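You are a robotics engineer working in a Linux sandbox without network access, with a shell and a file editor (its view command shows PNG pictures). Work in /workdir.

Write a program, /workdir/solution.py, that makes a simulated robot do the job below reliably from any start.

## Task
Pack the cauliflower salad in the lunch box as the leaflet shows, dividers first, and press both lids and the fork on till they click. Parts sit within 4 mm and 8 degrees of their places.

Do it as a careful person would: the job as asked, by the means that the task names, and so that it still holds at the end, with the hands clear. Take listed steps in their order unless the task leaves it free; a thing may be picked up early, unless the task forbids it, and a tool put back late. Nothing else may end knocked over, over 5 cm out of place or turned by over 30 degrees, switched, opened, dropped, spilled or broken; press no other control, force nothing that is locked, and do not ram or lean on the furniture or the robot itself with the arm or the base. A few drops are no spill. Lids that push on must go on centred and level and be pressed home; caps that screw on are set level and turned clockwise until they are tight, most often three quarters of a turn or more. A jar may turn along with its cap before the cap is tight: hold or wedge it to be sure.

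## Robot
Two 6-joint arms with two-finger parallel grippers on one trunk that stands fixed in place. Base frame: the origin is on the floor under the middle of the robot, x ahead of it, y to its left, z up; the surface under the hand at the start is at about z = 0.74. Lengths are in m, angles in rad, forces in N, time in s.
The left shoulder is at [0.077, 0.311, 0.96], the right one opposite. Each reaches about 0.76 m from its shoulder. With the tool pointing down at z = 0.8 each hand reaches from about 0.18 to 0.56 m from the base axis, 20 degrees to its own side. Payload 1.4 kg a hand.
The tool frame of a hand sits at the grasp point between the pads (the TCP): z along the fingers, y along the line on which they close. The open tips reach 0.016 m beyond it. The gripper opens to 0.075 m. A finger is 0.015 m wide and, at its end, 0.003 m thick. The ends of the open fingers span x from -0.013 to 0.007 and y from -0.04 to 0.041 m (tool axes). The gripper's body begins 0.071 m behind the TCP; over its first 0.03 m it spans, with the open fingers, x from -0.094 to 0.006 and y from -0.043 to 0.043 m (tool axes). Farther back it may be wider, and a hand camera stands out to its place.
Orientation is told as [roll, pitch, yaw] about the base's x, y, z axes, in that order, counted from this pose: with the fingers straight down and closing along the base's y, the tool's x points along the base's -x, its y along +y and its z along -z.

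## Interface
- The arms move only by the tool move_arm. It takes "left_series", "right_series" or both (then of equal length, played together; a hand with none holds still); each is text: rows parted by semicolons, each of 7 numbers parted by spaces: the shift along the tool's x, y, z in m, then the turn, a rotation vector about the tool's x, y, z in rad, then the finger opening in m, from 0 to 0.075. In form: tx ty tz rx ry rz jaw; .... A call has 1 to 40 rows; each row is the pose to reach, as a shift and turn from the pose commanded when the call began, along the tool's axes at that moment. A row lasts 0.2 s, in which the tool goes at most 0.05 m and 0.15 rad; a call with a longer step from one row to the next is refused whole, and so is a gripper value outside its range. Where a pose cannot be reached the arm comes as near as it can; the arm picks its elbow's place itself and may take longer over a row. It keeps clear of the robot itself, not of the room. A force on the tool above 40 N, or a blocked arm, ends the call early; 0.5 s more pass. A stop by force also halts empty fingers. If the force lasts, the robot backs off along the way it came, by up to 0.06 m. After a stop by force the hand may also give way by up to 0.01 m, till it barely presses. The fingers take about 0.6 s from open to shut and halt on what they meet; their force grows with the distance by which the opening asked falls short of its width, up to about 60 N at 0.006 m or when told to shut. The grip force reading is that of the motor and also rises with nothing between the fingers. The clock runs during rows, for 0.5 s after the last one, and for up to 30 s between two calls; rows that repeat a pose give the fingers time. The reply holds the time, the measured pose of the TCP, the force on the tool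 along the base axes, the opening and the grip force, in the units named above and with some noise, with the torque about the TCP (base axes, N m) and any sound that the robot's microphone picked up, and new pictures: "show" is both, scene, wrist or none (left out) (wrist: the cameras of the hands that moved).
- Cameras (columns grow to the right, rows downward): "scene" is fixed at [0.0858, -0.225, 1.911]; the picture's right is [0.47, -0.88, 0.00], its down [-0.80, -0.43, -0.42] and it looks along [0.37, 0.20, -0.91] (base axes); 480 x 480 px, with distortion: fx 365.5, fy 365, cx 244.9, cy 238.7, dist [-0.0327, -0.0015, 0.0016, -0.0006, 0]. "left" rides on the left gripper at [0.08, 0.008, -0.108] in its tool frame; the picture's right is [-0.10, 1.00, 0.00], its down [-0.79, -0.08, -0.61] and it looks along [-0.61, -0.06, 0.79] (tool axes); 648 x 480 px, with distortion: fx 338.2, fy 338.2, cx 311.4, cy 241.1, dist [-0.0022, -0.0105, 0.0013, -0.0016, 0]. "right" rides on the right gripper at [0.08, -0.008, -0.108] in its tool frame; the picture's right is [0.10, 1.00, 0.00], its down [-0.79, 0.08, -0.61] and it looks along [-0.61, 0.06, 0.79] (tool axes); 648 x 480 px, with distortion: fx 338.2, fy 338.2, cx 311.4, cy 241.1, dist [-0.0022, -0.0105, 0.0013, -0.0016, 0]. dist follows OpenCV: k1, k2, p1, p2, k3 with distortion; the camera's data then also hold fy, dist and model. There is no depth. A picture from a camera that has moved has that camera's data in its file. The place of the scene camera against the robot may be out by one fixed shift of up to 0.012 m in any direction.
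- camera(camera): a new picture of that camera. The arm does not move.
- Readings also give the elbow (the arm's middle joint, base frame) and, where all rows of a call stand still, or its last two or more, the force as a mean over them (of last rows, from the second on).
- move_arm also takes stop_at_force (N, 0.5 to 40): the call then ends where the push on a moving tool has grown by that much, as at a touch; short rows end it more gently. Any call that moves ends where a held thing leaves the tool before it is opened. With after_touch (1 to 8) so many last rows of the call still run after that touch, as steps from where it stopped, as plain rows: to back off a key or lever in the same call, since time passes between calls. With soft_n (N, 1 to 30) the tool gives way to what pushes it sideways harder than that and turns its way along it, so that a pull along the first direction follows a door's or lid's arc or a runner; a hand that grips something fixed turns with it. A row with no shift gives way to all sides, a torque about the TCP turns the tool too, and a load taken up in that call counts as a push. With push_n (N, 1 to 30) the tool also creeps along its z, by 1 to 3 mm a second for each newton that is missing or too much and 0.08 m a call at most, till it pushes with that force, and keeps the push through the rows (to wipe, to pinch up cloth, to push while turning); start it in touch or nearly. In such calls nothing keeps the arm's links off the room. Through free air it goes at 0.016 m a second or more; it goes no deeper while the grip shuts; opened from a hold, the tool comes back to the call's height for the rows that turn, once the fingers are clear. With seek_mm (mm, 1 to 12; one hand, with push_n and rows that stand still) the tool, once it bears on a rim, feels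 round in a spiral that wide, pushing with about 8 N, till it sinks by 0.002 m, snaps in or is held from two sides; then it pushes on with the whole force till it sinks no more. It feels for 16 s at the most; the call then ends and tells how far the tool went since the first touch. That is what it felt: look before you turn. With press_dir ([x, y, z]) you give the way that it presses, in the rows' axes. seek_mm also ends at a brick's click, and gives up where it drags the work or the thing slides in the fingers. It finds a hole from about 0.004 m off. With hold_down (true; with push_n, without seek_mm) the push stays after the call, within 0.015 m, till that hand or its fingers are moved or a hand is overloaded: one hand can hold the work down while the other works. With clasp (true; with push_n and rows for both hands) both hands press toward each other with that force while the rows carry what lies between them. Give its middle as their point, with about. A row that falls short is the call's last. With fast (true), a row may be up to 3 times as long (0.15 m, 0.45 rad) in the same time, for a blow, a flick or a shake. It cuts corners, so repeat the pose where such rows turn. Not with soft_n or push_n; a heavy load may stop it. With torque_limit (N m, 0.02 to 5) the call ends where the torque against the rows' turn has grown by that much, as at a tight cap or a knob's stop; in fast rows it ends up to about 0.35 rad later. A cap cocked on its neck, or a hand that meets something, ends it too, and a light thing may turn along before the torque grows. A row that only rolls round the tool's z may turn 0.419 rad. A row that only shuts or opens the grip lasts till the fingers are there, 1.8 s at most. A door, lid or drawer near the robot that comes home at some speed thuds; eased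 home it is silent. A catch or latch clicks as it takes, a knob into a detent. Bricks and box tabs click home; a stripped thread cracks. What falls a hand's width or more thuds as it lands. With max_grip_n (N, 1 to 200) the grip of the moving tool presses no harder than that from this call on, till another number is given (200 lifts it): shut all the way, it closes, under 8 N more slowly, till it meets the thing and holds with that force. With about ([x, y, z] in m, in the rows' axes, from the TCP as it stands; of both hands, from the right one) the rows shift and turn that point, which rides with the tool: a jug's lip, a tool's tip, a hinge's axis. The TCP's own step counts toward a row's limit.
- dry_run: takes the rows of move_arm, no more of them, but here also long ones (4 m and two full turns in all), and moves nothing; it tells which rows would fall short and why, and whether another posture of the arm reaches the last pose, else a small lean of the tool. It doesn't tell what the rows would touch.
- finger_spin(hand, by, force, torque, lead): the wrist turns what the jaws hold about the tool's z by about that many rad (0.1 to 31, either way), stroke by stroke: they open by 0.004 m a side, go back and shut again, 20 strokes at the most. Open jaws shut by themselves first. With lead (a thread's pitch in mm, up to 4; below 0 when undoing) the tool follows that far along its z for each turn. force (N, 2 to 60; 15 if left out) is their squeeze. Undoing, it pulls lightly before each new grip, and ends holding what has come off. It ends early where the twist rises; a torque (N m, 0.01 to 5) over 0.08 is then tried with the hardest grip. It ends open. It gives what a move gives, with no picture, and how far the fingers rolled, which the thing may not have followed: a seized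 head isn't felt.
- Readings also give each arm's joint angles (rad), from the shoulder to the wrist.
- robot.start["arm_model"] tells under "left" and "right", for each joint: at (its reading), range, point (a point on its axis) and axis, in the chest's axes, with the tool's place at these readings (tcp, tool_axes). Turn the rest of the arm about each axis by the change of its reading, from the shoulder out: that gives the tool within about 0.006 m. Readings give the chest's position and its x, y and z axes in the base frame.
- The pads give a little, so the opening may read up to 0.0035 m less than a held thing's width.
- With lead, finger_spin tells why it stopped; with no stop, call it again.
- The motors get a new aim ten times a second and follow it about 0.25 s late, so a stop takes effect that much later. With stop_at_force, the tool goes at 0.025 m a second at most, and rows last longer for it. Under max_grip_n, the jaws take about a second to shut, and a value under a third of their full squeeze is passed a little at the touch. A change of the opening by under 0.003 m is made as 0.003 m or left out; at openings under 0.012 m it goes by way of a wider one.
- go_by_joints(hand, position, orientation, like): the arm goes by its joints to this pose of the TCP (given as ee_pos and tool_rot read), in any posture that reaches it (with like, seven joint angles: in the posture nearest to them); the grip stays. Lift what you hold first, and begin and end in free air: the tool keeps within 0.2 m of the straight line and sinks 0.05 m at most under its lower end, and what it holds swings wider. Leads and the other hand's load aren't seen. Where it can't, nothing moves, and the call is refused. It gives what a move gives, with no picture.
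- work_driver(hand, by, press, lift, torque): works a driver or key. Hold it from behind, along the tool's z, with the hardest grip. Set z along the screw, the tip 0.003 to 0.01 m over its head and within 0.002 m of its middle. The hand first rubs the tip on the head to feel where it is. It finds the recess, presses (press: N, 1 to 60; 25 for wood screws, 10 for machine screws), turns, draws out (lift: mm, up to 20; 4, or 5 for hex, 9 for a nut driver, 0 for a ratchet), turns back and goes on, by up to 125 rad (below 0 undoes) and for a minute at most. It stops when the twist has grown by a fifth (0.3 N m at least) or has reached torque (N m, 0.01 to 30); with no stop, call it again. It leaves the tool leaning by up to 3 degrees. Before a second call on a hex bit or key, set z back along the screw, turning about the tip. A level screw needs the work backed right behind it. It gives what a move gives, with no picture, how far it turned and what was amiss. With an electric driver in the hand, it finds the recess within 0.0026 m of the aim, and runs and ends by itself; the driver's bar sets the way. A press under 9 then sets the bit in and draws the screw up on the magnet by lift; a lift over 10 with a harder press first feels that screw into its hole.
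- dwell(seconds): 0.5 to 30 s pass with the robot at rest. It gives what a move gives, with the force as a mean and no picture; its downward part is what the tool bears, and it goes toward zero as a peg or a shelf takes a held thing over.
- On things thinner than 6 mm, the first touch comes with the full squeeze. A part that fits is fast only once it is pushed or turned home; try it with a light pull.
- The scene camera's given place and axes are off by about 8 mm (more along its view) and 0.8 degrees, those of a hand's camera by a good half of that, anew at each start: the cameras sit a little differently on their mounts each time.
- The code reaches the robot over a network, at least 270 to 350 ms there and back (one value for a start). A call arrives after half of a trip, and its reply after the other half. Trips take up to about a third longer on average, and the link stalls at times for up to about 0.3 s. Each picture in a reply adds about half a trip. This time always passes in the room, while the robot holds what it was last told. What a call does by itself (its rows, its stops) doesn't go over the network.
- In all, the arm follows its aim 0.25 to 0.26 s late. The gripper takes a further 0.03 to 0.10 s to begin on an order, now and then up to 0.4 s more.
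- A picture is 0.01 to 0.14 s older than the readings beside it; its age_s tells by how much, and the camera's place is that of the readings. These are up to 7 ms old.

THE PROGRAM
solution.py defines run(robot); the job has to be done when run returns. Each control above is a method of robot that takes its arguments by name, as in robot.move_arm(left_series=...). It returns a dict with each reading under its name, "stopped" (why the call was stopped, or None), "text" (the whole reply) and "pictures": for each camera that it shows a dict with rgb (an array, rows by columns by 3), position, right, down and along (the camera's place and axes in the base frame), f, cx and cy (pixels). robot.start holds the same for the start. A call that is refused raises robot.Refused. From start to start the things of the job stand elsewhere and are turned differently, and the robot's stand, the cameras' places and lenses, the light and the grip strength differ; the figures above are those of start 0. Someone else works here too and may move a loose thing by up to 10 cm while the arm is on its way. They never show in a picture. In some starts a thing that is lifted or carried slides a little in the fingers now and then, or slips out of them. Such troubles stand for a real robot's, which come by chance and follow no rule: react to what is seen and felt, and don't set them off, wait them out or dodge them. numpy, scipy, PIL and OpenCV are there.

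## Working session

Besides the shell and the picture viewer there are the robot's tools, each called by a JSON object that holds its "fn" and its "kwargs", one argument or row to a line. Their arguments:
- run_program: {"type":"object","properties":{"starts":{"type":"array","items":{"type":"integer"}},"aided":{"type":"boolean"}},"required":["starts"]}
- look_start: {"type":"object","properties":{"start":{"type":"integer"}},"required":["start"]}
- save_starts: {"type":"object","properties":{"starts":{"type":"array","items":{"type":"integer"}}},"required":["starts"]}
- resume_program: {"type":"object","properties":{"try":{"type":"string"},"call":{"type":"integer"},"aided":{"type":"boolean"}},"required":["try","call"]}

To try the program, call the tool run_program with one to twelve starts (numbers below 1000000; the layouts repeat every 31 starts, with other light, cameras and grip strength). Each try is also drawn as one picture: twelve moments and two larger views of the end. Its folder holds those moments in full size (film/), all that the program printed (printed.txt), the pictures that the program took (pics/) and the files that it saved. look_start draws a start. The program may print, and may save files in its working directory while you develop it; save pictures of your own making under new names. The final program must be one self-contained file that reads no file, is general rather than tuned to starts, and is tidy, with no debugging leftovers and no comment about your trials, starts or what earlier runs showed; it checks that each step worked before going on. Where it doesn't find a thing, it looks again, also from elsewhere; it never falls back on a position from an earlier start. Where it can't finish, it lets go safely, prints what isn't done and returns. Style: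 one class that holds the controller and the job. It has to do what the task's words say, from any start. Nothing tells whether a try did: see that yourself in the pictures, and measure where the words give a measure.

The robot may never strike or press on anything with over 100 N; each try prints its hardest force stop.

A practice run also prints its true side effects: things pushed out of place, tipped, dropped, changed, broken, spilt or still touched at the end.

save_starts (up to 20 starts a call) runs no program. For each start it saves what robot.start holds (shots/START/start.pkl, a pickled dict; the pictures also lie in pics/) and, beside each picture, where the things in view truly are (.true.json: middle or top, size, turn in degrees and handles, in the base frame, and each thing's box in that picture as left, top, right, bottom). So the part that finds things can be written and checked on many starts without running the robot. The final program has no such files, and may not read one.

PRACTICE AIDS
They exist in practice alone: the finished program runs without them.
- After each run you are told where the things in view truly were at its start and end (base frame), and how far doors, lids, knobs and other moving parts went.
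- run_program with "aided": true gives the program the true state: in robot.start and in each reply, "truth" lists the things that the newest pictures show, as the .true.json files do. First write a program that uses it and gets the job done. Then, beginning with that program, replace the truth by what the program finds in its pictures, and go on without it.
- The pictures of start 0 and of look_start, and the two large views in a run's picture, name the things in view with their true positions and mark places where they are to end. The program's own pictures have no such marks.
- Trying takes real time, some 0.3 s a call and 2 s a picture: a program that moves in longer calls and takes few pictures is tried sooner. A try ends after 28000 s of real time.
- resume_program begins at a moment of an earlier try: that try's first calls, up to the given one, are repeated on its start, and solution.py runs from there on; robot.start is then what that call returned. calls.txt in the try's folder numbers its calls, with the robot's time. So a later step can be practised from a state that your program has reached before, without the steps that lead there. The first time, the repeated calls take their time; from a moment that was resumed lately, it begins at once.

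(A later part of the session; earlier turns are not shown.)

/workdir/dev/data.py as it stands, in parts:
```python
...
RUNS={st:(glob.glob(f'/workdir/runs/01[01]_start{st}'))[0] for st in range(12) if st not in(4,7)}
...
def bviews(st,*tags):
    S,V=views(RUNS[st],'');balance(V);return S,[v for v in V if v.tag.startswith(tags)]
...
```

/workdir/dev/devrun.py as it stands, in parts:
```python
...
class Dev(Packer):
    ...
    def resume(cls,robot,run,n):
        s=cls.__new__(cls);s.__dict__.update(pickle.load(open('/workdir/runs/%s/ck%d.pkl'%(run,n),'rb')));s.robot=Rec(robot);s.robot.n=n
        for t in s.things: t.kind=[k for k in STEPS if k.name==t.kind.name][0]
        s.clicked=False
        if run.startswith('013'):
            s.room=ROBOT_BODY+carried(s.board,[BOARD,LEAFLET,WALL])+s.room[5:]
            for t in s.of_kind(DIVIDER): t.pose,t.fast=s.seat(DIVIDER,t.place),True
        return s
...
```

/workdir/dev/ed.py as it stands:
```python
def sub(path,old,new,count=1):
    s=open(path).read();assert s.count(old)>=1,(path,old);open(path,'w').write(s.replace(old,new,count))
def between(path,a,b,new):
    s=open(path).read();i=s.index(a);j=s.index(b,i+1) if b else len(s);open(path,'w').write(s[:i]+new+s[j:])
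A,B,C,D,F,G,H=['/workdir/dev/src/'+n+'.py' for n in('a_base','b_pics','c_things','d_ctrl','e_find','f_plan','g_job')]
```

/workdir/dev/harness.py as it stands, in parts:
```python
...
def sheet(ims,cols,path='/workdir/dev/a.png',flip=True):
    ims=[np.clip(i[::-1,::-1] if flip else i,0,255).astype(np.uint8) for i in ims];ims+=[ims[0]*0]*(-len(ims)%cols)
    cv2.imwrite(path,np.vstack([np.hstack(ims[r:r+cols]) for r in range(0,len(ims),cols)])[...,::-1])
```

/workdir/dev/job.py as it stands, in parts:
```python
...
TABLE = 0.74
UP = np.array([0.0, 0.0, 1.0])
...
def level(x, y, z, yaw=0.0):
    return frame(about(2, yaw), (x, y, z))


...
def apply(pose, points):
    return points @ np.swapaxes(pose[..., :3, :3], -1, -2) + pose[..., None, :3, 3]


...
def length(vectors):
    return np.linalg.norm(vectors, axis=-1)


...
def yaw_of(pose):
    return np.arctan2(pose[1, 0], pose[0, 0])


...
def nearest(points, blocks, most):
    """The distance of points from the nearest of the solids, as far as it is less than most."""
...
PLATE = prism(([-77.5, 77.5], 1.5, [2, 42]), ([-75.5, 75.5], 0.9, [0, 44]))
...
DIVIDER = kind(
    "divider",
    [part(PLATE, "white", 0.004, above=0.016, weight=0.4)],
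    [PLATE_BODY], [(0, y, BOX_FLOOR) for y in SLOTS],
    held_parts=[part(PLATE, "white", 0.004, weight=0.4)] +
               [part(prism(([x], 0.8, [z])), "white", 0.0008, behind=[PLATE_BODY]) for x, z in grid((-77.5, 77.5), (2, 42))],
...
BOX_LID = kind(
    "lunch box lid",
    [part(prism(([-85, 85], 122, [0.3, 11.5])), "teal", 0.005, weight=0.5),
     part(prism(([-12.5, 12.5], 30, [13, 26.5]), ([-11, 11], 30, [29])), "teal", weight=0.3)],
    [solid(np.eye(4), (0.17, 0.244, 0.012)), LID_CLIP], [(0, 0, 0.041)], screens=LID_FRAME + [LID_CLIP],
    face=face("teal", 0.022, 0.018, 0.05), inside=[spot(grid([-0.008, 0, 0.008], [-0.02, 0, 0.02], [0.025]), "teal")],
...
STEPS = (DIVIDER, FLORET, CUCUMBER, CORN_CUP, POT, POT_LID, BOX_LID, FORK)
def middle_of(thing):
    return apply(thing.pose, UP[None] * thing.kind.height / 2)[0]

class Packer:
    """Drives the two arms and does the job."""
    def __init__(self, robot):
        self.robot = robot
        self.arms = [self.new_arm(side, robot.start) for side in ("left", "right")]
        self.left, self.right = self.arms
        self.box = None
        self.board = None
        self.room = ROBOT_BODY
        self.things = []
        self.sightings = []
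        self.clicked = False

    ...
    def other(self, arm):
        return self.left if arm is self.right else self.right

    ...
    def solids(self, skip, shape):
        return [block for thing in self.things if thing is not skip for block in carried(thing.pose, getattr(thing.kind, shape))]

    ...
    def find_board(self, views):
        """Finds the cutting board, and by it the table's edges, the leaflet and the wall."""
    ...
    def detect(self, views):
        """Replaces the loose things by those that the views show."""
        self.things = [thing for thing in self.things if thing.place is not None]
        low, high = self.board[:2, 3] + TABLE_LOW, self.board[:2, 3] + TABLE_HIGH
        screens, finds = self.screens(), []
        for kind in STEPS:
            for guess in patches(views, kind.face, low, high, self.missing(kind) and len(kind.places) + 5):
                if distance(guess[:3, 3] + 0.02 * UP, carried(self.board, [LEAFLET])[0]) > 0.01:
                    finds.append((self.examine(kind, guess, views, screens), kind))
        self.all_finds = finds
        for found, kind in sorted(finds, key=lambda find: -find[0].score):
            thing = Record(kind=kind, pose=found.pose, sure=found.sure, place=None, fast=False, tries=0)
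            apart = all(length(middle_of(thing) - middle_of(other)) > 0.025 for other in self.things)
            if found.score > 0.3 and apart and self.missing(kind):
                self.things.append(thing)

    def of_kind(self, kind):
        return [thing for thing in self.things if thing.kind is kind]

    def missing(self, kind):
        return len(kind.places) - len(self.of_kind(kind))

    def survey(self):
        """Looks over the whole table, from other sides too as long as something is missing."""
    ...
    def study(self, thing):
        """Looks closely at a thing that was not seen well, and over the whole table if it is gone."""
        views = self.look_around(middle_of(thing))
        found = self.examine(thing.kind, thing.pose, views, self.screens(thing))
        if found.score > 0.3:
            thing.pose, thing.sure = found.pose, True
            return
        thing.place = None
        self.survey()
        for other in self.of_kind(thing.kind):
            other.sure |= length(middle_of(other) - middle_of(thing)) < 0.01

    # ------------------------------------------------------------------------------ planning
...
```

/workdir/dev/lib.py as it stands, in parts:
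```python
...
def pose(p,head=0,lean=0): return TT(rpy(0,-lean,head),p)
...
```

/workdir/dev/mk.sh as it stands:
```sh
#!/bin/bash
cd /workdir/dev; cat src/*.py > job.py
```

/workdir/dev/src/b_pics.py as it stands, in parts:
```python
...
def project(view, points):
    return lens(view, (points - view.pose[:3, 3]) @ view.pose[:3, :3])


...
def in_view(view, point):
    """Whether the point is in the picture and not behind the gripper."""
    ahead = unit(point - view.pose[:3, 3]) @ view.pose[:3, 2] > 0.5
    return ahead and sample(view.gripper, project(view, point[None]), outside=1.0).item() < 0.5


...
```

```bash
cd /workdir && cat > dev/s72.py <<'EOF'
from data import *
NAMES={'floret':'raw floret','corn cup':'sweet corn cup','fork':'picnic fork'}
for st in [int(a) for a in sys.argv[1:]] or RUNS:
    S,V=bviews(st,'survey','first');p=Packer.__new__(Packer);p.box=S['box'];p.things=[];p.room=[];p.refuted=[]
    p.find_board(V);p.detect(V);print(st,{k.name[:12]:round(float(min(f.score for f,kk in p.all_finds if kk is k and any(f.pose is t.pose for t in p.things))),2) for k in STEPS})
    for f,k in p.all_finds:
        if f.score>.3 and not any(f.pose is th.pose for th in p.things):
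            m=apply(f.pose,UP[None]*k.height/2)[0];t=min(S['true'],key=lambda t:length(t['centre']-m))
            print('    ',k.name,round(float(f.score),2),'seen%.2f'%f.seen,np.round(f.fills,2),(m-p.board[:3,3]).round(3),dg(yaw_of(f.pose)) if 0 else round(np.degrees(yaw_of(f.pose))),'near',t['name'],round(length(t['centre']-m)*1e3))
EOF
(OMP_NUM_THREADS=1 python dev/s72.py 0 1 2 3 5 > /tmp/a.txt 2>&1 & OMP_NUM_THREADS=1 python dev/s72.py 6 8 9 10 11 > /tmp/b.txt; wait; cat /tmp/a.txt /tmp/b.txt | cut -c1-190)
```

```text
0 {'divider': 0.96, 'floret': 0.52, 'cucumber chu': 0.56, 'corn cup': 0.55, 'dressing pot': 0.69, 'lunch box li': 0.74, 'fork': 0.66}
     divider 0.69 seen0.79 [1.] [-0.008 -0.791  0.027] 180 near lunch box lid 108
     divider 0.38 seen0.84 [1.] [-0.067  0.108  0.035] -1 near raw floret 51
     cucumber chunk 0.46 seen1.00 [1. 1.] [0.076 0.162 0.023] -91 near cucumber chunk 19
     cucumber chunk 0.86 seen0.90 [1. 1.] [ 0.071 -0.077  0.021] 0 near cucumber chunk 4
     cucumber chunk 0.42 seen1.00 [1. 1.] [0.11  0.072 0.022] -1 near cucumber chunk 11
     lunch box lid 0.46 seen0.38 [1.] [-0.02  -0.488  0.016] 90 near lunch box 124
     lunch box lid 0.31 seen0.42 [1.] [-0.101 -0.48   0.017] 85 near lunch box 122
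     fork 0.32 seen0.91 [1.] [-0.194 -0.462  0.006] -98 near divider 164
1 {'divider': 0.99, 'floret': 0.37, 'cucumber chu': 0.56, 'corn cup': 0.92, 'dressing pot': 0.91, 'lunch box li': 0.93, 'fork': 0.52}
     divider 0.45 seen0.86 [1.] [-0.018 -0.814  0.026] 1 near lunch box lid 88
     dressing pot 0.32 seen0.77 [1. 1.] [-0.102 -0.093  0.024] -179 near cucumber chunk 9
2 {'divider': 0.99, 'floret': 0.54, 'cucumber chu': 0.91, 'corn cup': 0.98, 'dressing pot': 1.0, 'lunch box li': 0.93, 'fork': 0.87}
     cucumber chunk 0.89 seen0.78 [1. 1.] [ 0.11  -0.047  0.018] 0 near cucumber chunk 2
     cucumber chunk 0.94 seen1.00 [1. 1.] [0.073 0.065 0.019] 0 near cucumber chunk 2
3 {'divider': 0.98, 'floret': 0.58, 'cucumber chu': 0.92, 'corn cup': 0.96, 'dressing pot': 0.99, 'lunch box li': 0.85, 'fork': 0.88}
     divider 0.6 seen0.96 [1.] [-0.013 -0.802  0.027] -3 near lunch box lid 107
     divider 0.38 seen0.69 [1.] [-0.086  0.105  0.035] 0 near raw floret 32
     floret 0.38 seen0.99 [1.   0.95] [0.088 0.079 0.018] 0 near raw floret 17
     cucumber chunk 0.41 seen0.90 [1.   0.82] [0.036 0.158 0.019] 43 near cucumber chunk 12
     fork 0.36 seen0.97 [0.93] [-0.189 -0.274  0.005] 89 near cucumber chunk 44
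5 {'divider': 1.0, 'floret': 0.71, 'cucumber chu': 0.95, 'corn cup': 0.99, 'dressing pot': 1.0, 'lunch box li': 0.92, 'fork': 0.94}
     divider 0.62 seen0.79 [1.] [-0.071  0.104  0.034] -1 near raw floret 74
     divider 0.5 seen0.67 [1.] [-0.028 -0.838  0.027] 170 near lunch box lid 101
     divider 0.34 seen0.75 [1.] [ 0.052 -0.493  0.027] 83 near lunch box 164
     dressing pot 0.32 seen1.00 [1.   0.75] [-0.189  0.172  0.018] 0 near cucumber chunk 12
     fork 0.36 seen0.95 [1.] [-0.204 -0.491  0.006] -99 near divider 104
     fork 0.43 seen0.98 [1.] [-0.179 -0.338  0.005] 81 near sweet corn cup 86
6 {'divider': 0.99, 'floret': 0.59, 'cucumber chu': 0.9, 'corn cup': 0.98, 'dressing pot': 1.0, 'lunch box li': 0.94, 'fork': 0.88}
     divider 0.79 seen0.82 [1.] [-0.025 -0.8    0.026] 175 near lunch box lid 99
     cucumber chunk 0.9 seen0.85 [1. 1.] [ 0.13  -0.054  0.016] 0 near cucumber chunk 2
     cucumber chunk 0.93 seen0.87 [1. 1.] [ 0.062 -0.006  0.02 ] 0 near cucumber chunk 1
     fork 0.32 seen0.95 [0.92] [-0.163 -0.442  0.006] -79 near divider 155
8 {'divider': 1.0, 'floret': 0.62, 'cucumber chu': 0.93, 'corn cup': 0.94, 'dressing pot': 1.0, 'lunch box li': 0.99, 'fork': 0.95}
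     divider 0.54 seen0.67 [1.] [-0.018 -0.802  0.027] 173 near lunch box lid 102
     floret 0.31 seen0.78 [1.   0.75] [ 0.05  -0.744  0.017] 0 near lunch box lid 50
     cucumber chunk 0.93 seen0.65 [1. 1.] [ 0.107 -0.059  0.018] 0 near cucumber chunk 2
     fork 0.35 seen0.87 [1.] [-0.231 -0.251  0.005] 89 near sweet corn cup 120
9 {'divider': 0.85, 'floret': 0.68, 'cucumber chu': 0.84, 'corn cup': 0.98, 'dressing pot': 0.98, 'lunch box li': 0.95, 'fork': 0.91}
     divider 0.84 seen0.87 [1.] [-0.015 -0.808  0.027] 1 near lunch box lid 93
     divider 0.31 seen0.78 [1.] [-0.03  -0.61   0.027] 1 near lunch box lid 111
     cucumber chunk 0.86 seen0.89 [1. 1.] [ 0.107 -0.08   0.019] 0 near cucumber chunk 2
     fork 0.38 seen0.88 [1.] [-0.23  -0.422  0.005] 90 near sweet corn cup 137
10 {'divider': 1.0, 'floret': 0.58, 'cucumber chu': 0.94, 'corn cup': 1.0, 'dressing pot': 1.0, 'lunch box li': 0.92, 'fork': 0.93}
     divider 0.72 seen0.80 [1.] [ 0.014 -0.809  0.026] -2 near lunch box lid 94
     cucumber chunk 0.93 seen0.84 [1. 1.] [ 0.015 -0.101  0.019] 0 near cucumber chunk 2
     cucumber chunk 0.38 seen1.00 [1. 1.] [-0.016  0.145  0.018] 90 near cucumber chunk 12
     dressing pot 0.45 seen1.00 [1. 1.] [-0.013  0.145  0.013] 89 near cucumber chunk 9
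     fork 0.38 seen0.89 [1.] [-0.219 -0.255  0.005] 90 near cucumber chunk 42
11 {'divider': 0.98, 'floret': 0.66, 'cucumber chu': 0.93, 'corn cup': 0.96, 'dressing pot': 0.96, 'lunch box li': 0.95, 'fork': 0.95}
     divider 0.38 seen0.68 [1.] [-0.028 -0.811  0.027] -1 near lunch box lid 93
     divider 0.31 seen0.82 [1.] [-0.023 -0.618  0.027] -1 near lunch box lid 108
     cucumber chunk 0.97 seen0.84 [1. 1.] [ 0.113 -0.077  0.016] 0 near cucumber chunk 6
     cucumber chunk 0.86 seen1.00 [1. 1.] [-0.008 -0.096  0.019] 0 near cucumber chunk 2
     dressing pot 0.31 seen1.00 [1. 1.] [-0.013 -0.096  0.017] -90 near cucumber chunk 5
     dressing pot 0.32 seen0.88 [1. 1.] [ 0.105 -0.073  0.018] 0 near cucumber chunk 5
     fork 0.39 seen0.96 [1.] [-0.215 -0.428  0.005] -83 near divider 123
     fork 0.32 seen0.76 [1.] [-0.237 -0.273  0.006] 99 near dressing pot 84
```

```bash
cd /workdir && cat > dev/s73.py <<'EOF'
from data import *
ims=[]
for st in (9,6,10,0):
    S,V=bviews(st,'survey','first');p=Packer.__new__(Packer);p.box=S['box'];p.things=[];p.room=[]
    p.find_board(V)
    print(st,[(t['name'][:13],(np.array(t['centre'][:2])-p.board[:2,3]).round(2).tolist()) for t in S['true'] if t['centre'][1]-p.board[1,3]<-.5])
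    m=p.board[:3,3]+(-.015,-.805,.027)
    vs=sorted([v for v in V if in_view(v,m)],key=lambda v:length(v.pose[:3,3]-m))[:1]
    for v in vs:
        im=np.ascontiguousarray(np.clip(v.image,0,255).astype(np.uint8))
        for u in project(v,apply(level(*m[:2],TABLE+.005),PLATE)): cv2.circle(im,tuple(np.rint(u).astype(int)),2,(255,0,0),-1)
        ims.append(im)
sheet(ims,2)
EOF
OMP_NUM_THREADS=1 python dev/s73.py
```

```text
9 [('divider', [-0.18, -0.56]), ('divider', [-0.13, -0.56]), ('lunch box lid', [-0.0, -0.72])]
6 [('divider', [-0.18, -0.6]), ('divider', [-0.14, -0.61]), ('lunch box lid', [0.01, -0.71])]
10 [('divider', [-0.2, -0.61]), ('divider', [-0.15, -0.59]), ('lunch box lid', [0.04, -0.72])]
0 [('divider', [-0.16, -0.62]), ('divider', [-0.11, -0.62]), ('lunch box lid', [0.03, -0.69])]
```

View /workdir/dev/a.png

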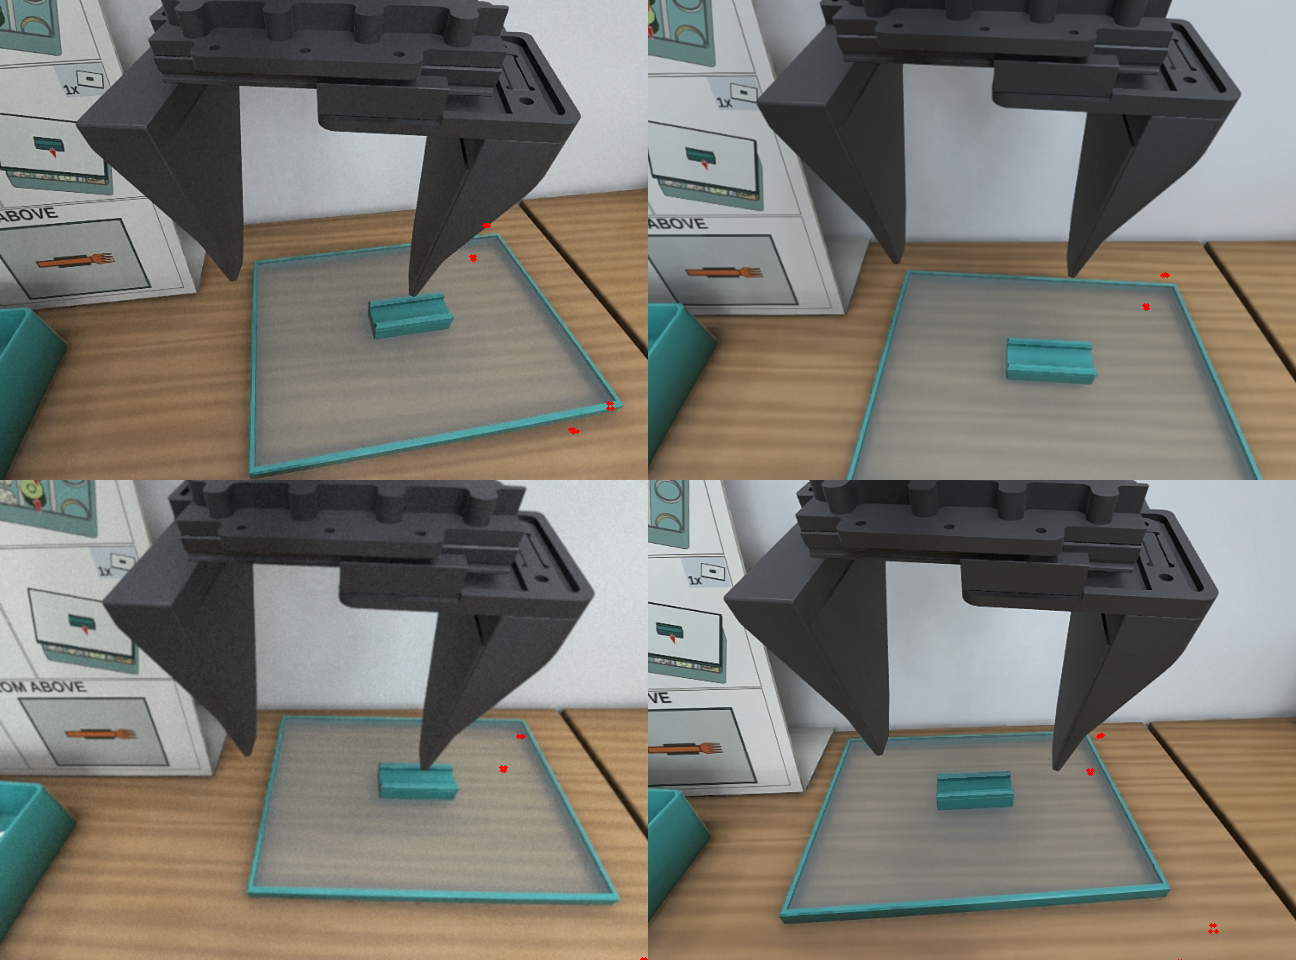

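```bash
cd /workdir/dev && cat > e_.py <<'EOF'
from ed import *
between(F,'''        self.all_finds = finds
''','    def of_kind(','''        self.all_finds = finds
        for found, kind in finds:
            found.score *= 0.6 ** sum(other is kind and length(place - found.pose[:3, 3]) < 0.03 for other, place in self.refuted)
        for found, kind in sorted(finds, key=lambda find: (find[1] is not BOX_LID, -find[0].score)):
            thing = Record(kind=kind, pose=found.pose, sure=found.sure, place=None, fast=False, tries=0)
            apart = all(length(middle_of(thing) - middle_of(other)) > 0.025 for other in self.things)
            buried = kind is DIVIDER and nearest(found.pose[None, :3, 3], self.solids(None, "bodies"), 0.01)[0] < 0
            if found.score > 0.3 and apart and not buried and self.missing(kind):
                self.things.append(thing)

''')
sub(F,'''        thing.place = None
        self.survey()
''','''        thing.place = None
        if thing.doubted:
            self.refuted.append((thing.kind, thing.pose[:3, 3]))
        self.survey()
''')
sub(F,'''            other.sure |= length(middle_of(other) - middle_of(thing)) < 0.01''','''            if length(middle_of(other) - middle_of(thing)) < 0.01:
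                other.sure = other.doubted = True''')
sub(F,'fast=False, tries=0)','fast=False, doubted=False, tries=0)')
sub(D,'''        self.sightings = []
        self.clicked''','''        self.refuted = []
        self.sightings = []
        self.clicked''')
sub('devrun.py','''        s.clicked=False
''','''        s.clicked=False;s.refuted=[([k for k in STEPS if k.name==a.name][0],b) for a,b in getattr(s,'refuted',[])]
        for t in s.things: t.doubted=getattr(t,'doubted',False)
''')
sub('s30.py','p.room=[];','p.room=[];p.refuted=[];')
EOF
python e_.py && ./mk.sh && cd .. && OMP_NUM_THREADS=1 python dev/s72.py 9 | cut -c1-190; sed -n '/    def study/,/^$/p' dev/job.py
```

```text
9 {'divider': 0.85, 'floret': 0.68, 'cucumber chu': 0.84, 'corn cup': 0.98, 'dressing pot': 0.98, 'lunch box li': 0.95, 'fork': 0.91}
     divider 0.84 seen0.87 [1.] [-0.015 -0.808  0.027] 1 near lunch box lid 93
     divider 0.31 seen0.78 [1.] [-0.03  -0.61   0.027] 1 near lunch box lid 111
     cucumber chunk 0.86 seen0.89 [1. 1.] [ 0.107 -0.08   0.019] 0 near cucumber chunk 2
     fork 0.38 seen0.88 [1.] [-0.23  -0.422  0.005] 90 near sweet corn cup 137
    def study(self, thing):
        """Looks closely at a thing that was not seen well, and over the whole table if it is gone."""
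        views = self.look_around(middle_of(thing))
        found = self.examine(thing.kind, thing.pose, views, self.screens(thing))
        if found.score > 0.3:
            thing.pose, thing.sure = found.pose, True
            return
        thing.place = None
        if thing.doubted:
            self.refuted.append((thing.kind, thing.pose[:3, 3]))
        self.survey()
        for other in self.of_kind(thing.kind):
            if length(middle_of(other) - middle_of(thing)) < 0.01:
                other.sure = other.doubted = True
```

{"fn": "run_program", "kwargs": {
  "starts": [33,34,35,36],
  "aided": true
}}

```text
start 33: the program ran to its end; ended at 2981 s after 1241 calls; force stops 0; side effects: none; picture: runs/025_start33/film.png
truly, at the start (base frame, m): lunch box middle [0.503, 0.022, 0.765], turned -90.0 degrees; divider middle [0.366, -0.209, 0.767], turned -99.0 degrees; divider middle [0.41, -0.216, 0.767], turned -99.0 degrees; raw floret middle [0.598, 0.518, 0.757], turned -85.0 degrees; raw floret middle [0.665, 0.514, 0.757], turned -67.0 degrees; raw floret middle [0.366, 0.405, 0.757], turned 89.0 degrees; raw floret middle [0.414, 0.418, 0.756], turned -88.0 degrees; raw floret middle [0.527, 0.529, 0.757], turned 65.0 degrees; raw floret middle [0.348, 0.321, 0.757], turned -36.0 degrees; cucumber chunk middle [0.51, 0.376, 0.76], turned -107.0 degrees; cucumber chunk middle [0.623, 0.422, 0.76], turned 90.0 degrees; cucumber chunk middle [0.66, 0.312, 0.76], turned -109.0 degrees; sweet corn cup middle [0.384, 0.246, 0.759], turned -85.0 degrees; dressing pot middle [0.365, 0.131, 0.758], turned -88.0 degrees; dressing pot lid middle [0.386, 0.52, 0.746], turned -176.0 degrees; lunch box lid middle [0.574, -0.437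, 0.754], turned -103.0 degrees
truly, at the end (base frame, m): lunch box middle [0.521, 0.013, 0.765], turned -89.0 degrees; divider middle [0.522, -0.033, 0.766], turned -179.0 degrees; divider middle [0.522, 0.025, 0.766], turned -179.0 degrees; raw floret middle [0.47, 0.103, 0.761], turned 156.0 degrees; raw floret middle [0.523, 0.102, 0.761], turned -154.0 degrees; raw floret middle [0.571, 0.053, 0.761], turned 61.0 degrees; raw floret middle [0.52, 0.052, 0.761], turned 50.0 degrees; raw floret middle [0.471, 0.053, 0.761], turned -134.0 degrees; raw floret middle [0.571, 0.103, 0.761], turned -128.0 degrees; cucumber chunk middle [0.471, -0.007, 0.756], turned 73.0 degrees; cucumber chunk middle [0.521, -0.003, 0.756], turned 0.0 degrees; cucumber chunk middle [0.573, -0.003, 0.756], turned -50.0 degrees; sweet corn cup middle [0.483, -0.068, 0.763], turned -9.0 degrees; dressing pot lid middle [0.562, -0.066, 0.778], turned 36.0 degrees; lunch box lid middle [0.512, 0.01, 0.804], turned -89.0 degrees; picnic fork middle [0.351, 0.01, 0.746], turned -78.0 degrees
.90 seen0.77 d [-0.1, 0.0, -0.0] est[0.6, -1.9, 0.3] t0 TRUE[0.8, -2.2, -0.0] t0
803 DONE cucumber chunk
803 PICK lunch box lid [ 0.573 -0.437] right cost0.5 direct
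805   confirm lunch bo 1 sc0.95 seen0.74 d [0.7, -1.0, -0.0] e[-0.1, -1.4, -0.6] t0/0
812   down [-1.3, 0.2, 0.5] [0.4, -0.3, -0.1] att [-13.0, 30.0, -0.0] F [1.0, -0.0, 3.0]
817   grip sc0.37 seen0.57 w 59.5 d [0.9, -0.0, 6.5] [0.1, 2.7, -0.1] e[4.9, 0.3, -0.7] t4/3
   ! 819 move_arm ['stopped in row 5 (right hand): the held thing left the tool; the commanded pose is now the measured one']
826   PUT FAILED
826 STUDY lunch box lid [0.523 0.011]
833 SURVEY
852   missing [] unsure ['lunch box lid']
852   studied [0.09, 0.0] e[25.5, -0.1, 30.8] t0/4
852 STUDY lunch box lid [ 0.446 -0.044]
858 SURVEY
878   missing [] unsure ['lunch box lid']
878   studied [0.11, 0.0] e[-65.8, -54.2, -47.4] t0/4
878 STUDY lunch box lid [0.446 0.07 ]
885 SURVEY
904   missing [] unsure ['lunch box lid']
904   studied [0.08, 0.0] e[-65.9, 59.8, -48.2] t0/4
904 PICK lunch box lid [0.446 0.069] left cost4.3 direct
907   confirm lunch bo 1 sc0.09 seen0.48 d [1.8, -0.2, 0.2] e[-66.0, 59.1, -47.8] t0/4
907   PICK FAILED w 60.5
907 STUDY lunch box lid [0.446 0.069]
913 SURVEY
952   missing [] unsure ['lunch box lid']
952   studied [0.08, 0.04] e[-66.0, 59.1, -47.8] t0/4
952 STUDY lunch box lid [ 0.451 -0.075]
958 SURVEY
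998   missing [] unsure ['lunch box lid']
998   studied [0.08, 0.04] e[-61.4, -85.5, -49.6] t0/4
998 PICK lunch box lid [ 0.45  -0.076] right cost5.6 [ 0.51 -0.4 ]
1000   confirm lunch bo 1 sc0.15 seen0.40 d [0.6, 2.8, -0.2] e[-61.5, -85.5, -49.6] t0/4
1000   PICK FAILED w 0.0
1000 STUDY lunch box lid [ 0.45  -0.076]
1006 SURVEY
1066   missing [('lunch box lid', 1)] unsure []
1066   studied [0.07, 0.0] e[-61.5, -85.5, -49.6] t0/4
1066 SURVEY
1126   missing [('lunch box lid', 1)] unsure []
1126 SURVEY
1146   missing [] unsure ['lunch box lid']
1146 STUDY lunch box lid [ 0.447 -0.041]
1152 SURVEY
1172   missing [] unsure ['lunch box lid']
1172   studied [0.1, 0.0] e[-65.0, -50.7, -48.6] t0/4
1172 PICK lunch box lid [ 0.447 -0.04 ] right cost5.2 [ 0.51 -0.4 ]
1174   confirm lunch bo 1 sc0.10 seen0.49 d [-0.9, 1.7, -0.7] e[-65.4, -49.8, -48.3] t0/4
1174   PICK FAILED w 0.0
1174 STUDY lunch box lid [ 0.447 -0.04 ]
1180 SURVEY
1240   missing [] unsure ['lunch box lid']
1240   studied [0.06, 0.0] e[-65.4, -49.8, -48.3] t0/4
Stopped: a lunch box lid is not in its place
Not done: lunch box lid, fork
1241 END 1954 144

start 34: the program ran to its end; ended at 1727 s after 727 calls; force stops 0; side effects: none; picture: runs/025_start34/film.png
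truly, at the start (base frame, m): lunch box middle [0.439, -0.107, 0.765], turned -96.0 degrees; divider middle [0.311, -0.358, 0.767], turned -91.0 degrees; divider middle [0.355, -0.358, 0.767], turned -91.0 degrees; raw floret middle [0.422, 0.333, 0.765], turned -90.0 degrees; raw floret middle [0.476, 0.169, 0.765], turned 92.0 degrees; raw floret middle [0.574, 0.333, 0.765], turned 4.0 degrees; raw floret middle [0.595, 0.216, 0.765], turned 97.0 degrees; raw floret middle [0.498, 0.257, 0.765], turned 98.0 degrees; raw floret middle [0.48, 0.073, 0.757], turned -132.0 degrees; cucumber chunk middle [0.297, 0.024, 0.752], turned -170.0 degrees; cucumber chunk middle [0.329, 0.419, 0.752], turned -144.0 degrees; cucumber chunk middle [0.545, 0.421, 0.752], turned -3.0 degrees; sweet corn cup middle [0.309, 0.114, 0.759], turned -125.0 degrees; dressing pot middle [0.318, 0.207, 0.758], turned -103.0 degrees; dressing pot lid middle [0.319, 0.282, 0.746], turned 93.0 degrees; lunch box lid middle [0.522, -0.444, 0.754], turned -92.0 degrees
truly, at the end (base frame, m): lunch box middle [0.437, -0.106, 0.765], turned -96.0 degrees; divider middle [0.433, -0.151, 0.766], turned 174.0 degrees; divider middle [0.438, -0.094, 0.766], turned 174.0 degrees; raw floret middle [0.391, -0.061, 0.761], turned -51.0 degrees; raw floret middle [0.491, -0.073, 0.761], turned -34.0 degrees; raw floret middle [0.445, -0.017, 0.761], turned -47.0 degrees; raw floret middle [0.441, -0.067, 0.761], turned 135.0 degrees; raw floret middle [0.394, -0.014, 0.761], turned 77.0 degrees; raw floret middle [0.497, -0.023, 0.761], turned 132.0 degrees; cucumber chunk middle [0.485, -0.127, 0.756], turned -146.0 degrees; cucumber chunk middle [0.435, -0.123, 0.756], turned 75.0 degrees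; cucumber chunk middle [0.385, -0.117, 0.756], turned 156.0 degrees; sweet corn cup middle [0.39, -0.182, 0.763], turned -176.0 degrees; dressing pot middle [0.468, -0.191, 0.762], turned -81.0 degrees; dressing pot lid middle [0.468, -0.191, 0.778], turned 10.0 degrees; lunch box lid middle [0.437, -0.106, 0.797], turned -96.0 degrees
 floret 3 sc0.93 seen0.92 d [-0.1, -0.0, -0.1] est[-0.8, -2.3, -0.2] t0 TRUE[-1.1, -3.1, 0.3] t0
643   confirm floret 3 sc0.99 seen0.96 d [-0.1, -0.1, -0.1] est[-0.9, -0.8, -0.1] t0 TRUE[-1.2, 0.1, 0.3] t0
643   confirm floret 3 sc0.91 seen0.85 d [-0.2, 0.0, -0.0] est[1.5, 0.1, -0.0] t0 TRUE[0.7, -0.2, 0.3] t0
643   confirm floret 3 sc0.93 seen0.98 d [-0.0, 0.1, -0.1] est[-0.1, -1.0, -0.1] t0 TRUE[0.1, -1.0, 0.3] t0
643   confirm floret 3 sc0.93 seen0.92 d [-0.1, -0.0, 0.0] est[-0.5, -1.3, 0.1] t0 TRUE[-0.7, -0.9, 0.3] t0
643 DONE floret
643 INSPECT 3
649   confirm cucumber 3 sc0.85 seen0.85 d [0.1, 0.1, -0.2] est[-1.2, 0.4, -0.2] t0 TRUE[-1.0, 0.2, -0.0] t0
649   confirm cucumber 3 sc0.83 seen0.90 d [0.0, 0.2, -0.1] est[0.6, 0.4, -0.1] t1 TRUE[0.5, -0.0, -0.0] t0
649   confirm cucumber 3 sc0.85 seen0.94 d [0.2, 0.0, -0.1] est[-0.3, -0.4, -0.1] t1 TRUE[-0.2, -0.9, -0.0] t0
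649 DONE cucumber chunk
649 PICK lunch box lid [ 0.523 -0.446] right cost0.0 direct
651   confirm lunch bo 1 sc1.00 seen0.74 d [0.4, -1.1, -0.5] e[1.7, -2.6, 0.0] t0/0
659   down [-0.6, 0.4, 0.4] [-0.6, -0.4, 0.2] att [-2.0, 15.0, -0.0] F [1.0, -1.0, 2.0]
663   grip sc0.97 seen0.49 w 59.7 d [1.1, 0.6, -0.3] [-0.4, 0.0, 0.3] e[1.7, 0.8, -1.4] t0/1
670   down [-0.9, 0.2, 0.4] [0.0, 0.2, 0.1] att [-5.0, 16.0, -0.0] F [-0.0, -1.0, 3.0]
670   let go est[-0.9, 0.1, 1.4] t0 F [-0.0, -1.0, 3.0]
672 PRESS lunch box lid
675   confirm lunch bo 1 sc0.95 seen0.72 d [-0.6, -0.1, 0.8] est[-0.5, -0.1, 0.9] t0 TRUE[1.1, -0.9, 2.5] t0
681   down [-0.6, -0.4, 2.6] [0.1, 0.8, -0.4] att [-6.0, 6.0, 0.0] F [3.0, 2.0, 6.0]
   ! 686 move_arm ['heard: snap']
688   pressed 16 True
688 DONE lunch box lid
688 PICK fork [ 0.312 -0.097] right cost0.3 direct
690   confirm fork 1 sc0.99 seen0.54 d [0.8, -0.2, -0.4] 
697   down [-0.2, -0.1, 1.9] [-0.2, -0.4, -0.3] att [90.0, -0.0, -0.0] F [4.0, 4.0, -2.0]
701   grip sc0.99 seen0.38 w 13.3 d [-0.1, 0.0, 1.2] [-0.0, -0.2, -0.1] 
706   down [-0.4, 0.1, 0.5] [0.3, 0.0, 0.0] att [84.0, -0.0, 0.0] F [0.0, 1.0, 3.0]
706   let go est[-0.4, 0.2, 1.2] t0 F [0.0, 1.0, 3.0]
708 INSPECT 1
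714   confirm fork 3 sc0.87 seen0.79 d [0.9, 0.4, -0.2] est[0.6, 0.5, -0.2] t2
714 PRESS fork
717   confirm fork 1 sc0.88 seen0.60 d [-0.5, -0.9, -0.2] est[0.3, -0.4, -0.3] t1
723   down [0.7, 0.6, 4.3] [-1.6, -0.9, 0.7] att [84.0, 6.0, -0.0] F [4.0, 3.0, 7.0]
   ! 724 move_arm ['heard: snap']
726   pressed 4 True
726 DONE fork
The lunch box is packed and shut, with the fork on it.
727 END 1158 46

start 35: the program ran to its end; ended at 1679 s after 697 calls; force stops 0; side effects: none; picture: runs/025_start35/film.png
truly, at the start (base frame, m): lunch box middle [0.419, -0.054, 0.765], turned -87.0 degrees; divider middle [0.33, -0.27, 0.767], turned -103.0 degrees; divider middle [0.373, -0.28, 0.767], turned -103.0 degrees; raw floret middle [0.422, 0.383, 0.765], turned -90.0 degrees; raw floret middle [0.496, 0.276, 0.765], turned 175.0 degrees; raw floret middle [0.305, 0.469, 0.757], turned -31.0 degrees; raw floret middle [0.423, 0.296, 0.765], turned -55.0 degrees; raw floret middle [0.478, 0.483, 0.757], turned -73.0 degrees; raw floret middle [0.501, 0.143, 0.757], turned 148.0 degrees; cucumber chunk middle [0.275, 0.112, 0.752], turned 84.0 degrees; cucumber chunk middle [0.363, 0.391, 0.756], turned -169.0 degrees; cucumber chunk middle [0.61, 0.261, 0.76], turned 121.0 degrees; sweet corn cup middle [0.354, 0.131, 0.759], turned -163.0 degrees; dressing pot middle [0.321, 0.267, 0.758], turned -87.0 degrees; dressing pot lid middle [0.289, 0.379, 0.746], turned 148.0 degrees; lunch box lid middle [0.508, -0.398, 0.754], turned -90.0 degrees
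truly, at the end (base frame, m): lunch box middle [0.418, -0.052, 0.765], turned -87.0 degrees; divider middle [0.421, -0.098, 0.766], turned -177.0 degrees; divider middle [0.418, -0.041, 0.766], turned -177.0 degrees; raw floret middle [0.364, -0.017, 0.761], turned -176.0 degrees; raw floret middle [0.467, -0.01, 0.761], turned 42.0 degrees; raw floret middle [0.413, 0.036, 0.761], turned -119.0 degrees; raw floret middle [0.362, 0.034, 0.761], turned -141.0 degrees; raw floret middle [0.415, -0.014, 0.761], turned -158.0 degrees; raw floret middle [0.464, 0.039, 0.761], turned -178.0 degrees; cucumber chunk middle [0.468, -0.067, 0.756], turned 103.0 degrees; cucumber chunk middle [0.42, -0.07, 0.756], turned -1.0 degrees; cucumber chunk middle [0.369, -0.071, 0.756], turned 49.0 degrees; sweet corn cup middle [0.383, -0.135, 0.763], turned -99.0 degrees; dressing pot middle [0.461, -0.132, 0.762], turned -157.0 degrees; dressing pot lid middle [0.461, -0.132, 0.778], turned -119.0 degrees; lunch box lid middle [0.418, -0.052, 0.797], turned -87.0 degrees
t0
582   confirm floret 3 sc0.81 seen0.83 d [0.1, 0.1, -0.0] est[0.4, -0.7, -0.0] t0 TRUE[0.3, -0.0, 0.3] t0
582 DONE floret
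582 INSPECT 3
589   confirm cucumber 3 sc0.88 seen0.86 d [0.0, 0.2, -0.0] est[1.6, 1.4, 0.2] t1 TRUE[2.0, 0.8, -0.0] t0
589   confirm cucumber 3 sc0.83 seen0.65 d [0.3, 0.1, -0.3] est[-1.1, -0.2, -0.4] t1 TRUE[-0.8, 0.4, -0.0] t0
589   confirm cucumber 3 sc0.84 seen0.93 d [0.3, 0.1, -0.1] est[1.2, -1.0, -0.0] t1 TRUE[1.0, -0.9, -0.0] t0
589 DONE cucumber chunk
589 PICK lunch box lid [ 0.511 -0.401] right cost0.0 direct
591   confirm lunch bo 1 sc1.00 seen0.74 d [0.5, 0.0, -1.4] e[3.1, -3.3, -2.2] t0/0
599   down [-0.3, -0.0, 0.1] [0.0, -0.1, 0.0] att [1.0, 7.0, -0.0] F [1.0, -0.0, 2.0]
603   grip sc0.99 seen0.49 w 59.7 d [0.9, -0.1, 0.1] [0.1, 0.1, 0.1] e[1.7, -0.8, -2.4] t0/1
610   down [0.1, -0.7, -1.1] [0.1, 0.1, 0.0] att [4.0, 8.0, 0.0] F [1.0, 0.0, 3.0]
610   let go est[0.0, -0.7, -0.1] t0 F [1.0, 0.0, 3.0]
612 PRESS lunch box lid
615   confirm lunch bo 1 sc0.97 seen0.72 d [0.7, -0.6, -0.1] est[0.6, -0.6, -0.1] t0 TRUE[0.0, 0.0, 2.5] t0
622   down [-0.6, -0.6, 2.6] [-0.6, -0.0, -0.3] att [3.0, 6.0, 0.0] F [-0.0, 0.0, 6.0]
   ! 627 move_arm ['heard: snap']
629   pressed 16 True
629 DONE lunch box lid
629 PICK fork [ 0.291 -0.002] right cost3.1 [ 0.28 -0.18]
631   confirm fork 1 sc0.92 seen0.95 d [-0.9, 4.2, 0.3] 
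638   down [-1.1, 0.1, -0.1] [0.8, 0.9, -0.3] att [100.0, 0.0, 0.0] F [0.0, -0.0, 3.0]
642   grip sc0.76 seen0.34 w 13.3 d [-0.6, -0.0, -1.1] [-0.0, -0.2, 0.1] 
646   down [-0.8, -0.4, -0.3] [-0.1, 0.5, -0.2] att [90.0, 1.0, -0.0] F [-1.0, 0.0, 3.0]
649   confirm fork 1 sc0.93 seen0.96 d [-0.1, -0.2, -0.1] 
649 PICK fork [ 0.279 -0.18 ] right cost0.5 direct
652   confirm fork 1 sc1.00 seen0.47 d [-0.2, -0.4, -0.2] 
662   down [3.5, 0.2, 4.1] [0.0, -1.4, -0.3] att [-90.0, 7.0, -0.0] F [3.0, 0.0, -3.0]
667   grip sc1.00 seen0.37 w 12.9 d [0.4, -0.3, 1.6] [-0.0, -0.2, -0.2] 
672   down [-0.2, -0.2, 1.4] [0.1, 0.4, -0.0] att [93.0, 7.0, -0.0] F [-1.0, -1.0, 3.0]
672   let go est[-0.4, -0.2, 2.3] t0 F [-1.0, -1.0, 3.0]
674 INSPECT 1
680   confirm fork 3 sc0.84 seen0.79 d [0.3, 0.4, 0.2] est[0.1, 0.4, 0.2] t2
680 PRESS fork
683   confirm fork 1 sc0.90 seen0.65 d [-0.3, -0.4, 0.1] est[-0.2, 0.1, 0.3] t2
691   down [-0.1, -0.3, 4.2] [-1.3, -0.9, -0.2] att [93.0, 9.0, 0.0] F [3.0, 2.0, 7.0]
   ! 694 move_arm ['heard: snap']
696   pressed 10 True
696 DONE fork
The lunch box is packed and shut, with the fork on it.
697 END 1095 49

start 36: the program ran to its end; ended at 1741 s after 746 calls; force stops 0; side effects: none; picture: runs/025_start36/film.png
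truly, at the start (base frame, m): lunch box middle [0.445, -0.113, 0.765], turned -89.0 degrees; divider middle [0.304, -0.336, 0.767], turned -80.0 degrees; divider middle [0.347, -0.328, 0.767], turned -80.0 degrees; raw floret middle [0.434, 0.432, 0.757], turned -111.0 degrees; raw floret middle [0.485, 0.097, 0.757], turned -23.0 degrees; raw floret middle [0.567, 0.428, 0.757], turned -31.0 degrees; raw floret middle [0.585, 0.348, 0.765], turned 93.0 degrees; raw floret middle [0.498, 0.257, 0.765], turned 98.0 degrees; raw floret middle [0.605, 0.267, 0.765], turned -140.0 degrees; cucumber chunk middle [0.401, 0.219, 0.76], turned -81.0 degrees; cucumber chunk middle [0.32, 0.434, 0.752], turned -177.0 degrees; cucumber chunk middle [0.4, 0.064, 0.752], turned 63.0 degrees; sweet corn cup middle [0.309, 0.003, 0.759], turned -121.0 degrees; dressing pot middle [0.318, 0.221, 0.758], turned -123.0 degrees; dressing pot lid middle [0.323, 0.321, 0.746], turned -53.0 degrees; lunch box lid middle [0.51, -0.488, 0.754], turned 80.0 degrees
truly, at the end (base frame, m): lunch box middle [0.444, -0.113, 0.765], turned -89.0 degrees; divider middle [0.446, -0.159, 0.766], turned -179.0 degrees; divider middle [0.444, -0.102, 0.766], turned -179.0 degrees; raw floret middle [0.443, -0.024, 0.761], turned 159.0 degrees; raw floret middle [0.491, -0.022, 0.761], turned 9.0 degrees; raw floret middle [0.444, -0.075, 0.761], turned -119.0 degrees; raw floret middle [0.392, -0.075, 0.761], turned -10.0 degrees; raw floret middle [0.495, -0.073, 0.761], turned -48.0 degrees; raw floret middle [0.39, -0.023, 0.761], turned 144.0 degrees; cucumber chunk middle [0.395, -0.131, 0.756], turned -93.0 degrees; sweet corn cup middle [0.408, -0.195, 0.763], turned 150.0 degrees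; dressing pot middle [0.486, -0.194, 0.762], turned 120.0 degrees; dressing pot lid middle [0.486, -0.194, 0.778], turned -38.0 degrees; lunch box lid middle [0.444, -0.113, 0.797], turned 92.0 degrees; picnic fork middle [0.445, -0.118, 0.812], turned -89.0 degrees; divider rack middle [0.328, -0.332, 0.748], turned -81.0 degrees
confirm floret 3 sc0.97 seen0.98 d [0.1, -0.0, 0.1] est[-0.5, -1.3, 0.3] t0 TRUE[-0.3, -1.2, 0.3] t0
649   confirm floret 3 sc0.97 seen0.96 d [0.1, -0.0, 0.1] est[-0.5, -0.8, 0.2] t0 TRUE[-0.4, -0.2, 0.3] t0
649   confirm floret 3 sc0.92 seen0.87 d [0.2, 0.1, -0.0] est[0.2, 0.9, -0.2] t0 TRUE[-0.3, -0.3, 0.3] t0
649   confirm floret 3 sc0.97 seen0.89 d [0.1, 0.2, 0.1] est[-1.8, 1.4, 0.2] t0 TRUE[-2.4, 0.7, 0.3] t0
649   confirm floret 3 sc0.95 seen0.87 d [-0.0, -0.1, 0.1] est[0.3, -0.8, 0.1] t0 TRUE[0.7, -0.2, 0.3] t0
649 DONE floret
649 INSPECT 3
655   confirm cucumber 3 sc0.79 seen0.93 d [0.5, 0.2, -0.4] est[0.6, -1.8, -0.2] t2 TRUE[0.6, -1.8, -0.0] t0
655   confirm cucumber 3 sc0.82 seen0.72 d [0.3, 0.2, -0.2] est[-2.4, -0.6, -0.4] t1 TRUE[-2.3, -0.7, -0.0] t0
655   confirm cucumber 3 sc0.84 seen0.88 d [0.2, 0.4, -0.5] est[1.6, 0.5, -0.1] t1 TRUE[1.7, -0.9, -0.0] t0
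655 DONE cucumber chunk
655 PICK lunch box lid [ 0.51 -0.49] right cost0.0 direct
657   confirm lunch bo 1 sc0.99 seen0.74 d [-0.4, -0.4, -0.2] e[-0.8, -2.5, -0.3] t0/0
666   down [-1.4, 1.1, -2.6] [-0.6, 0.6, -0.0] att [-10.0, 8.0, -0.0] F [8.0, -4.0, -2.0]
670   grip sc0.97 seen0.49 w 59.8 d [-0.0, 0.6, -1.0] [-0.3, 0.0, 0.2] e[0.8, 0.9, -0.4] t1/1
678   down [-0.2, 0.5, 0.6] [-0.1, 0.4, 0.3] att [1.0, 7.0, -0.0] F [1.0, 0.0, 6.0]
678   let go est[-0.3, 0.5, 1.6] t0 F [1.0, 0.0, 6.0]
680 PRESS lunch box lid
683   confirm lunch bo 1 sc0.95 seen0.72 d [0.2, -0.0, 1.5] est[0.3, 0.0, 1.5] t0 TRUE[0.0, 0.0, 2.5] t0
688   down [-0.8, -0.6, 2.1] [-0.3, 0.7, -0.1] att [1.0, 6.0, 0.0] F [-1.0, -0.0, 4.0]
   ! 694 move_arm ['heard: snap']
696   pressed 19 True
696 DONE lunch box lid
696 PICK fork [ 0.308 -0.16 ] right cost0.1 direct
698   confirm fork 1 sc1.00 seen0.55 d [0.0, -0.2, 0.0] 
707   down [0.0, -0.0, 1.5] [-0.8, -0.2, -0.5] att [81.0, 0.0, -0.0] F [-0.0, -1.0, 3.0]
711   grip sc1.00 seen0.40 w 13.2 d [-0.3, -0.1, 1.7] [-0.0, -0.1, -0.1] 
720   down [-0.4, -0.7, 0.1] [-0.4, -0.2, -0.2] att [91.0, -1.0, 0.0] F [-2.0, -1.0, 4.0]
720   let go est[-0.6, -0.8, 1.5] t0 F [-2.0, -1.0, 4.0]
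722 INSPECT 1
728   confirm fork 3 sc0.83 seen0.78 d [0.9, 0.2, -0.6] est[0.7, 0.3, -0.6] t2
728 PRESS fork
731   confirm fork 1 sc0.89 seen0.57 d [-0.4, -0.9, 0.1] est[0.2, -0.6, -0.5] t2
739   down [1.3, 0.0, 4.2] [0.1, -0.6, -0.4] att [91.0, 6.0, 0.0] F [2.0, 2.0, 6.0]
   ! 743 move_arm ['heard: snap']
745   pressed 13 True
745 DONE fork
The lunch box is packed and shut, with the fork on it.
746 END 1184 57
```

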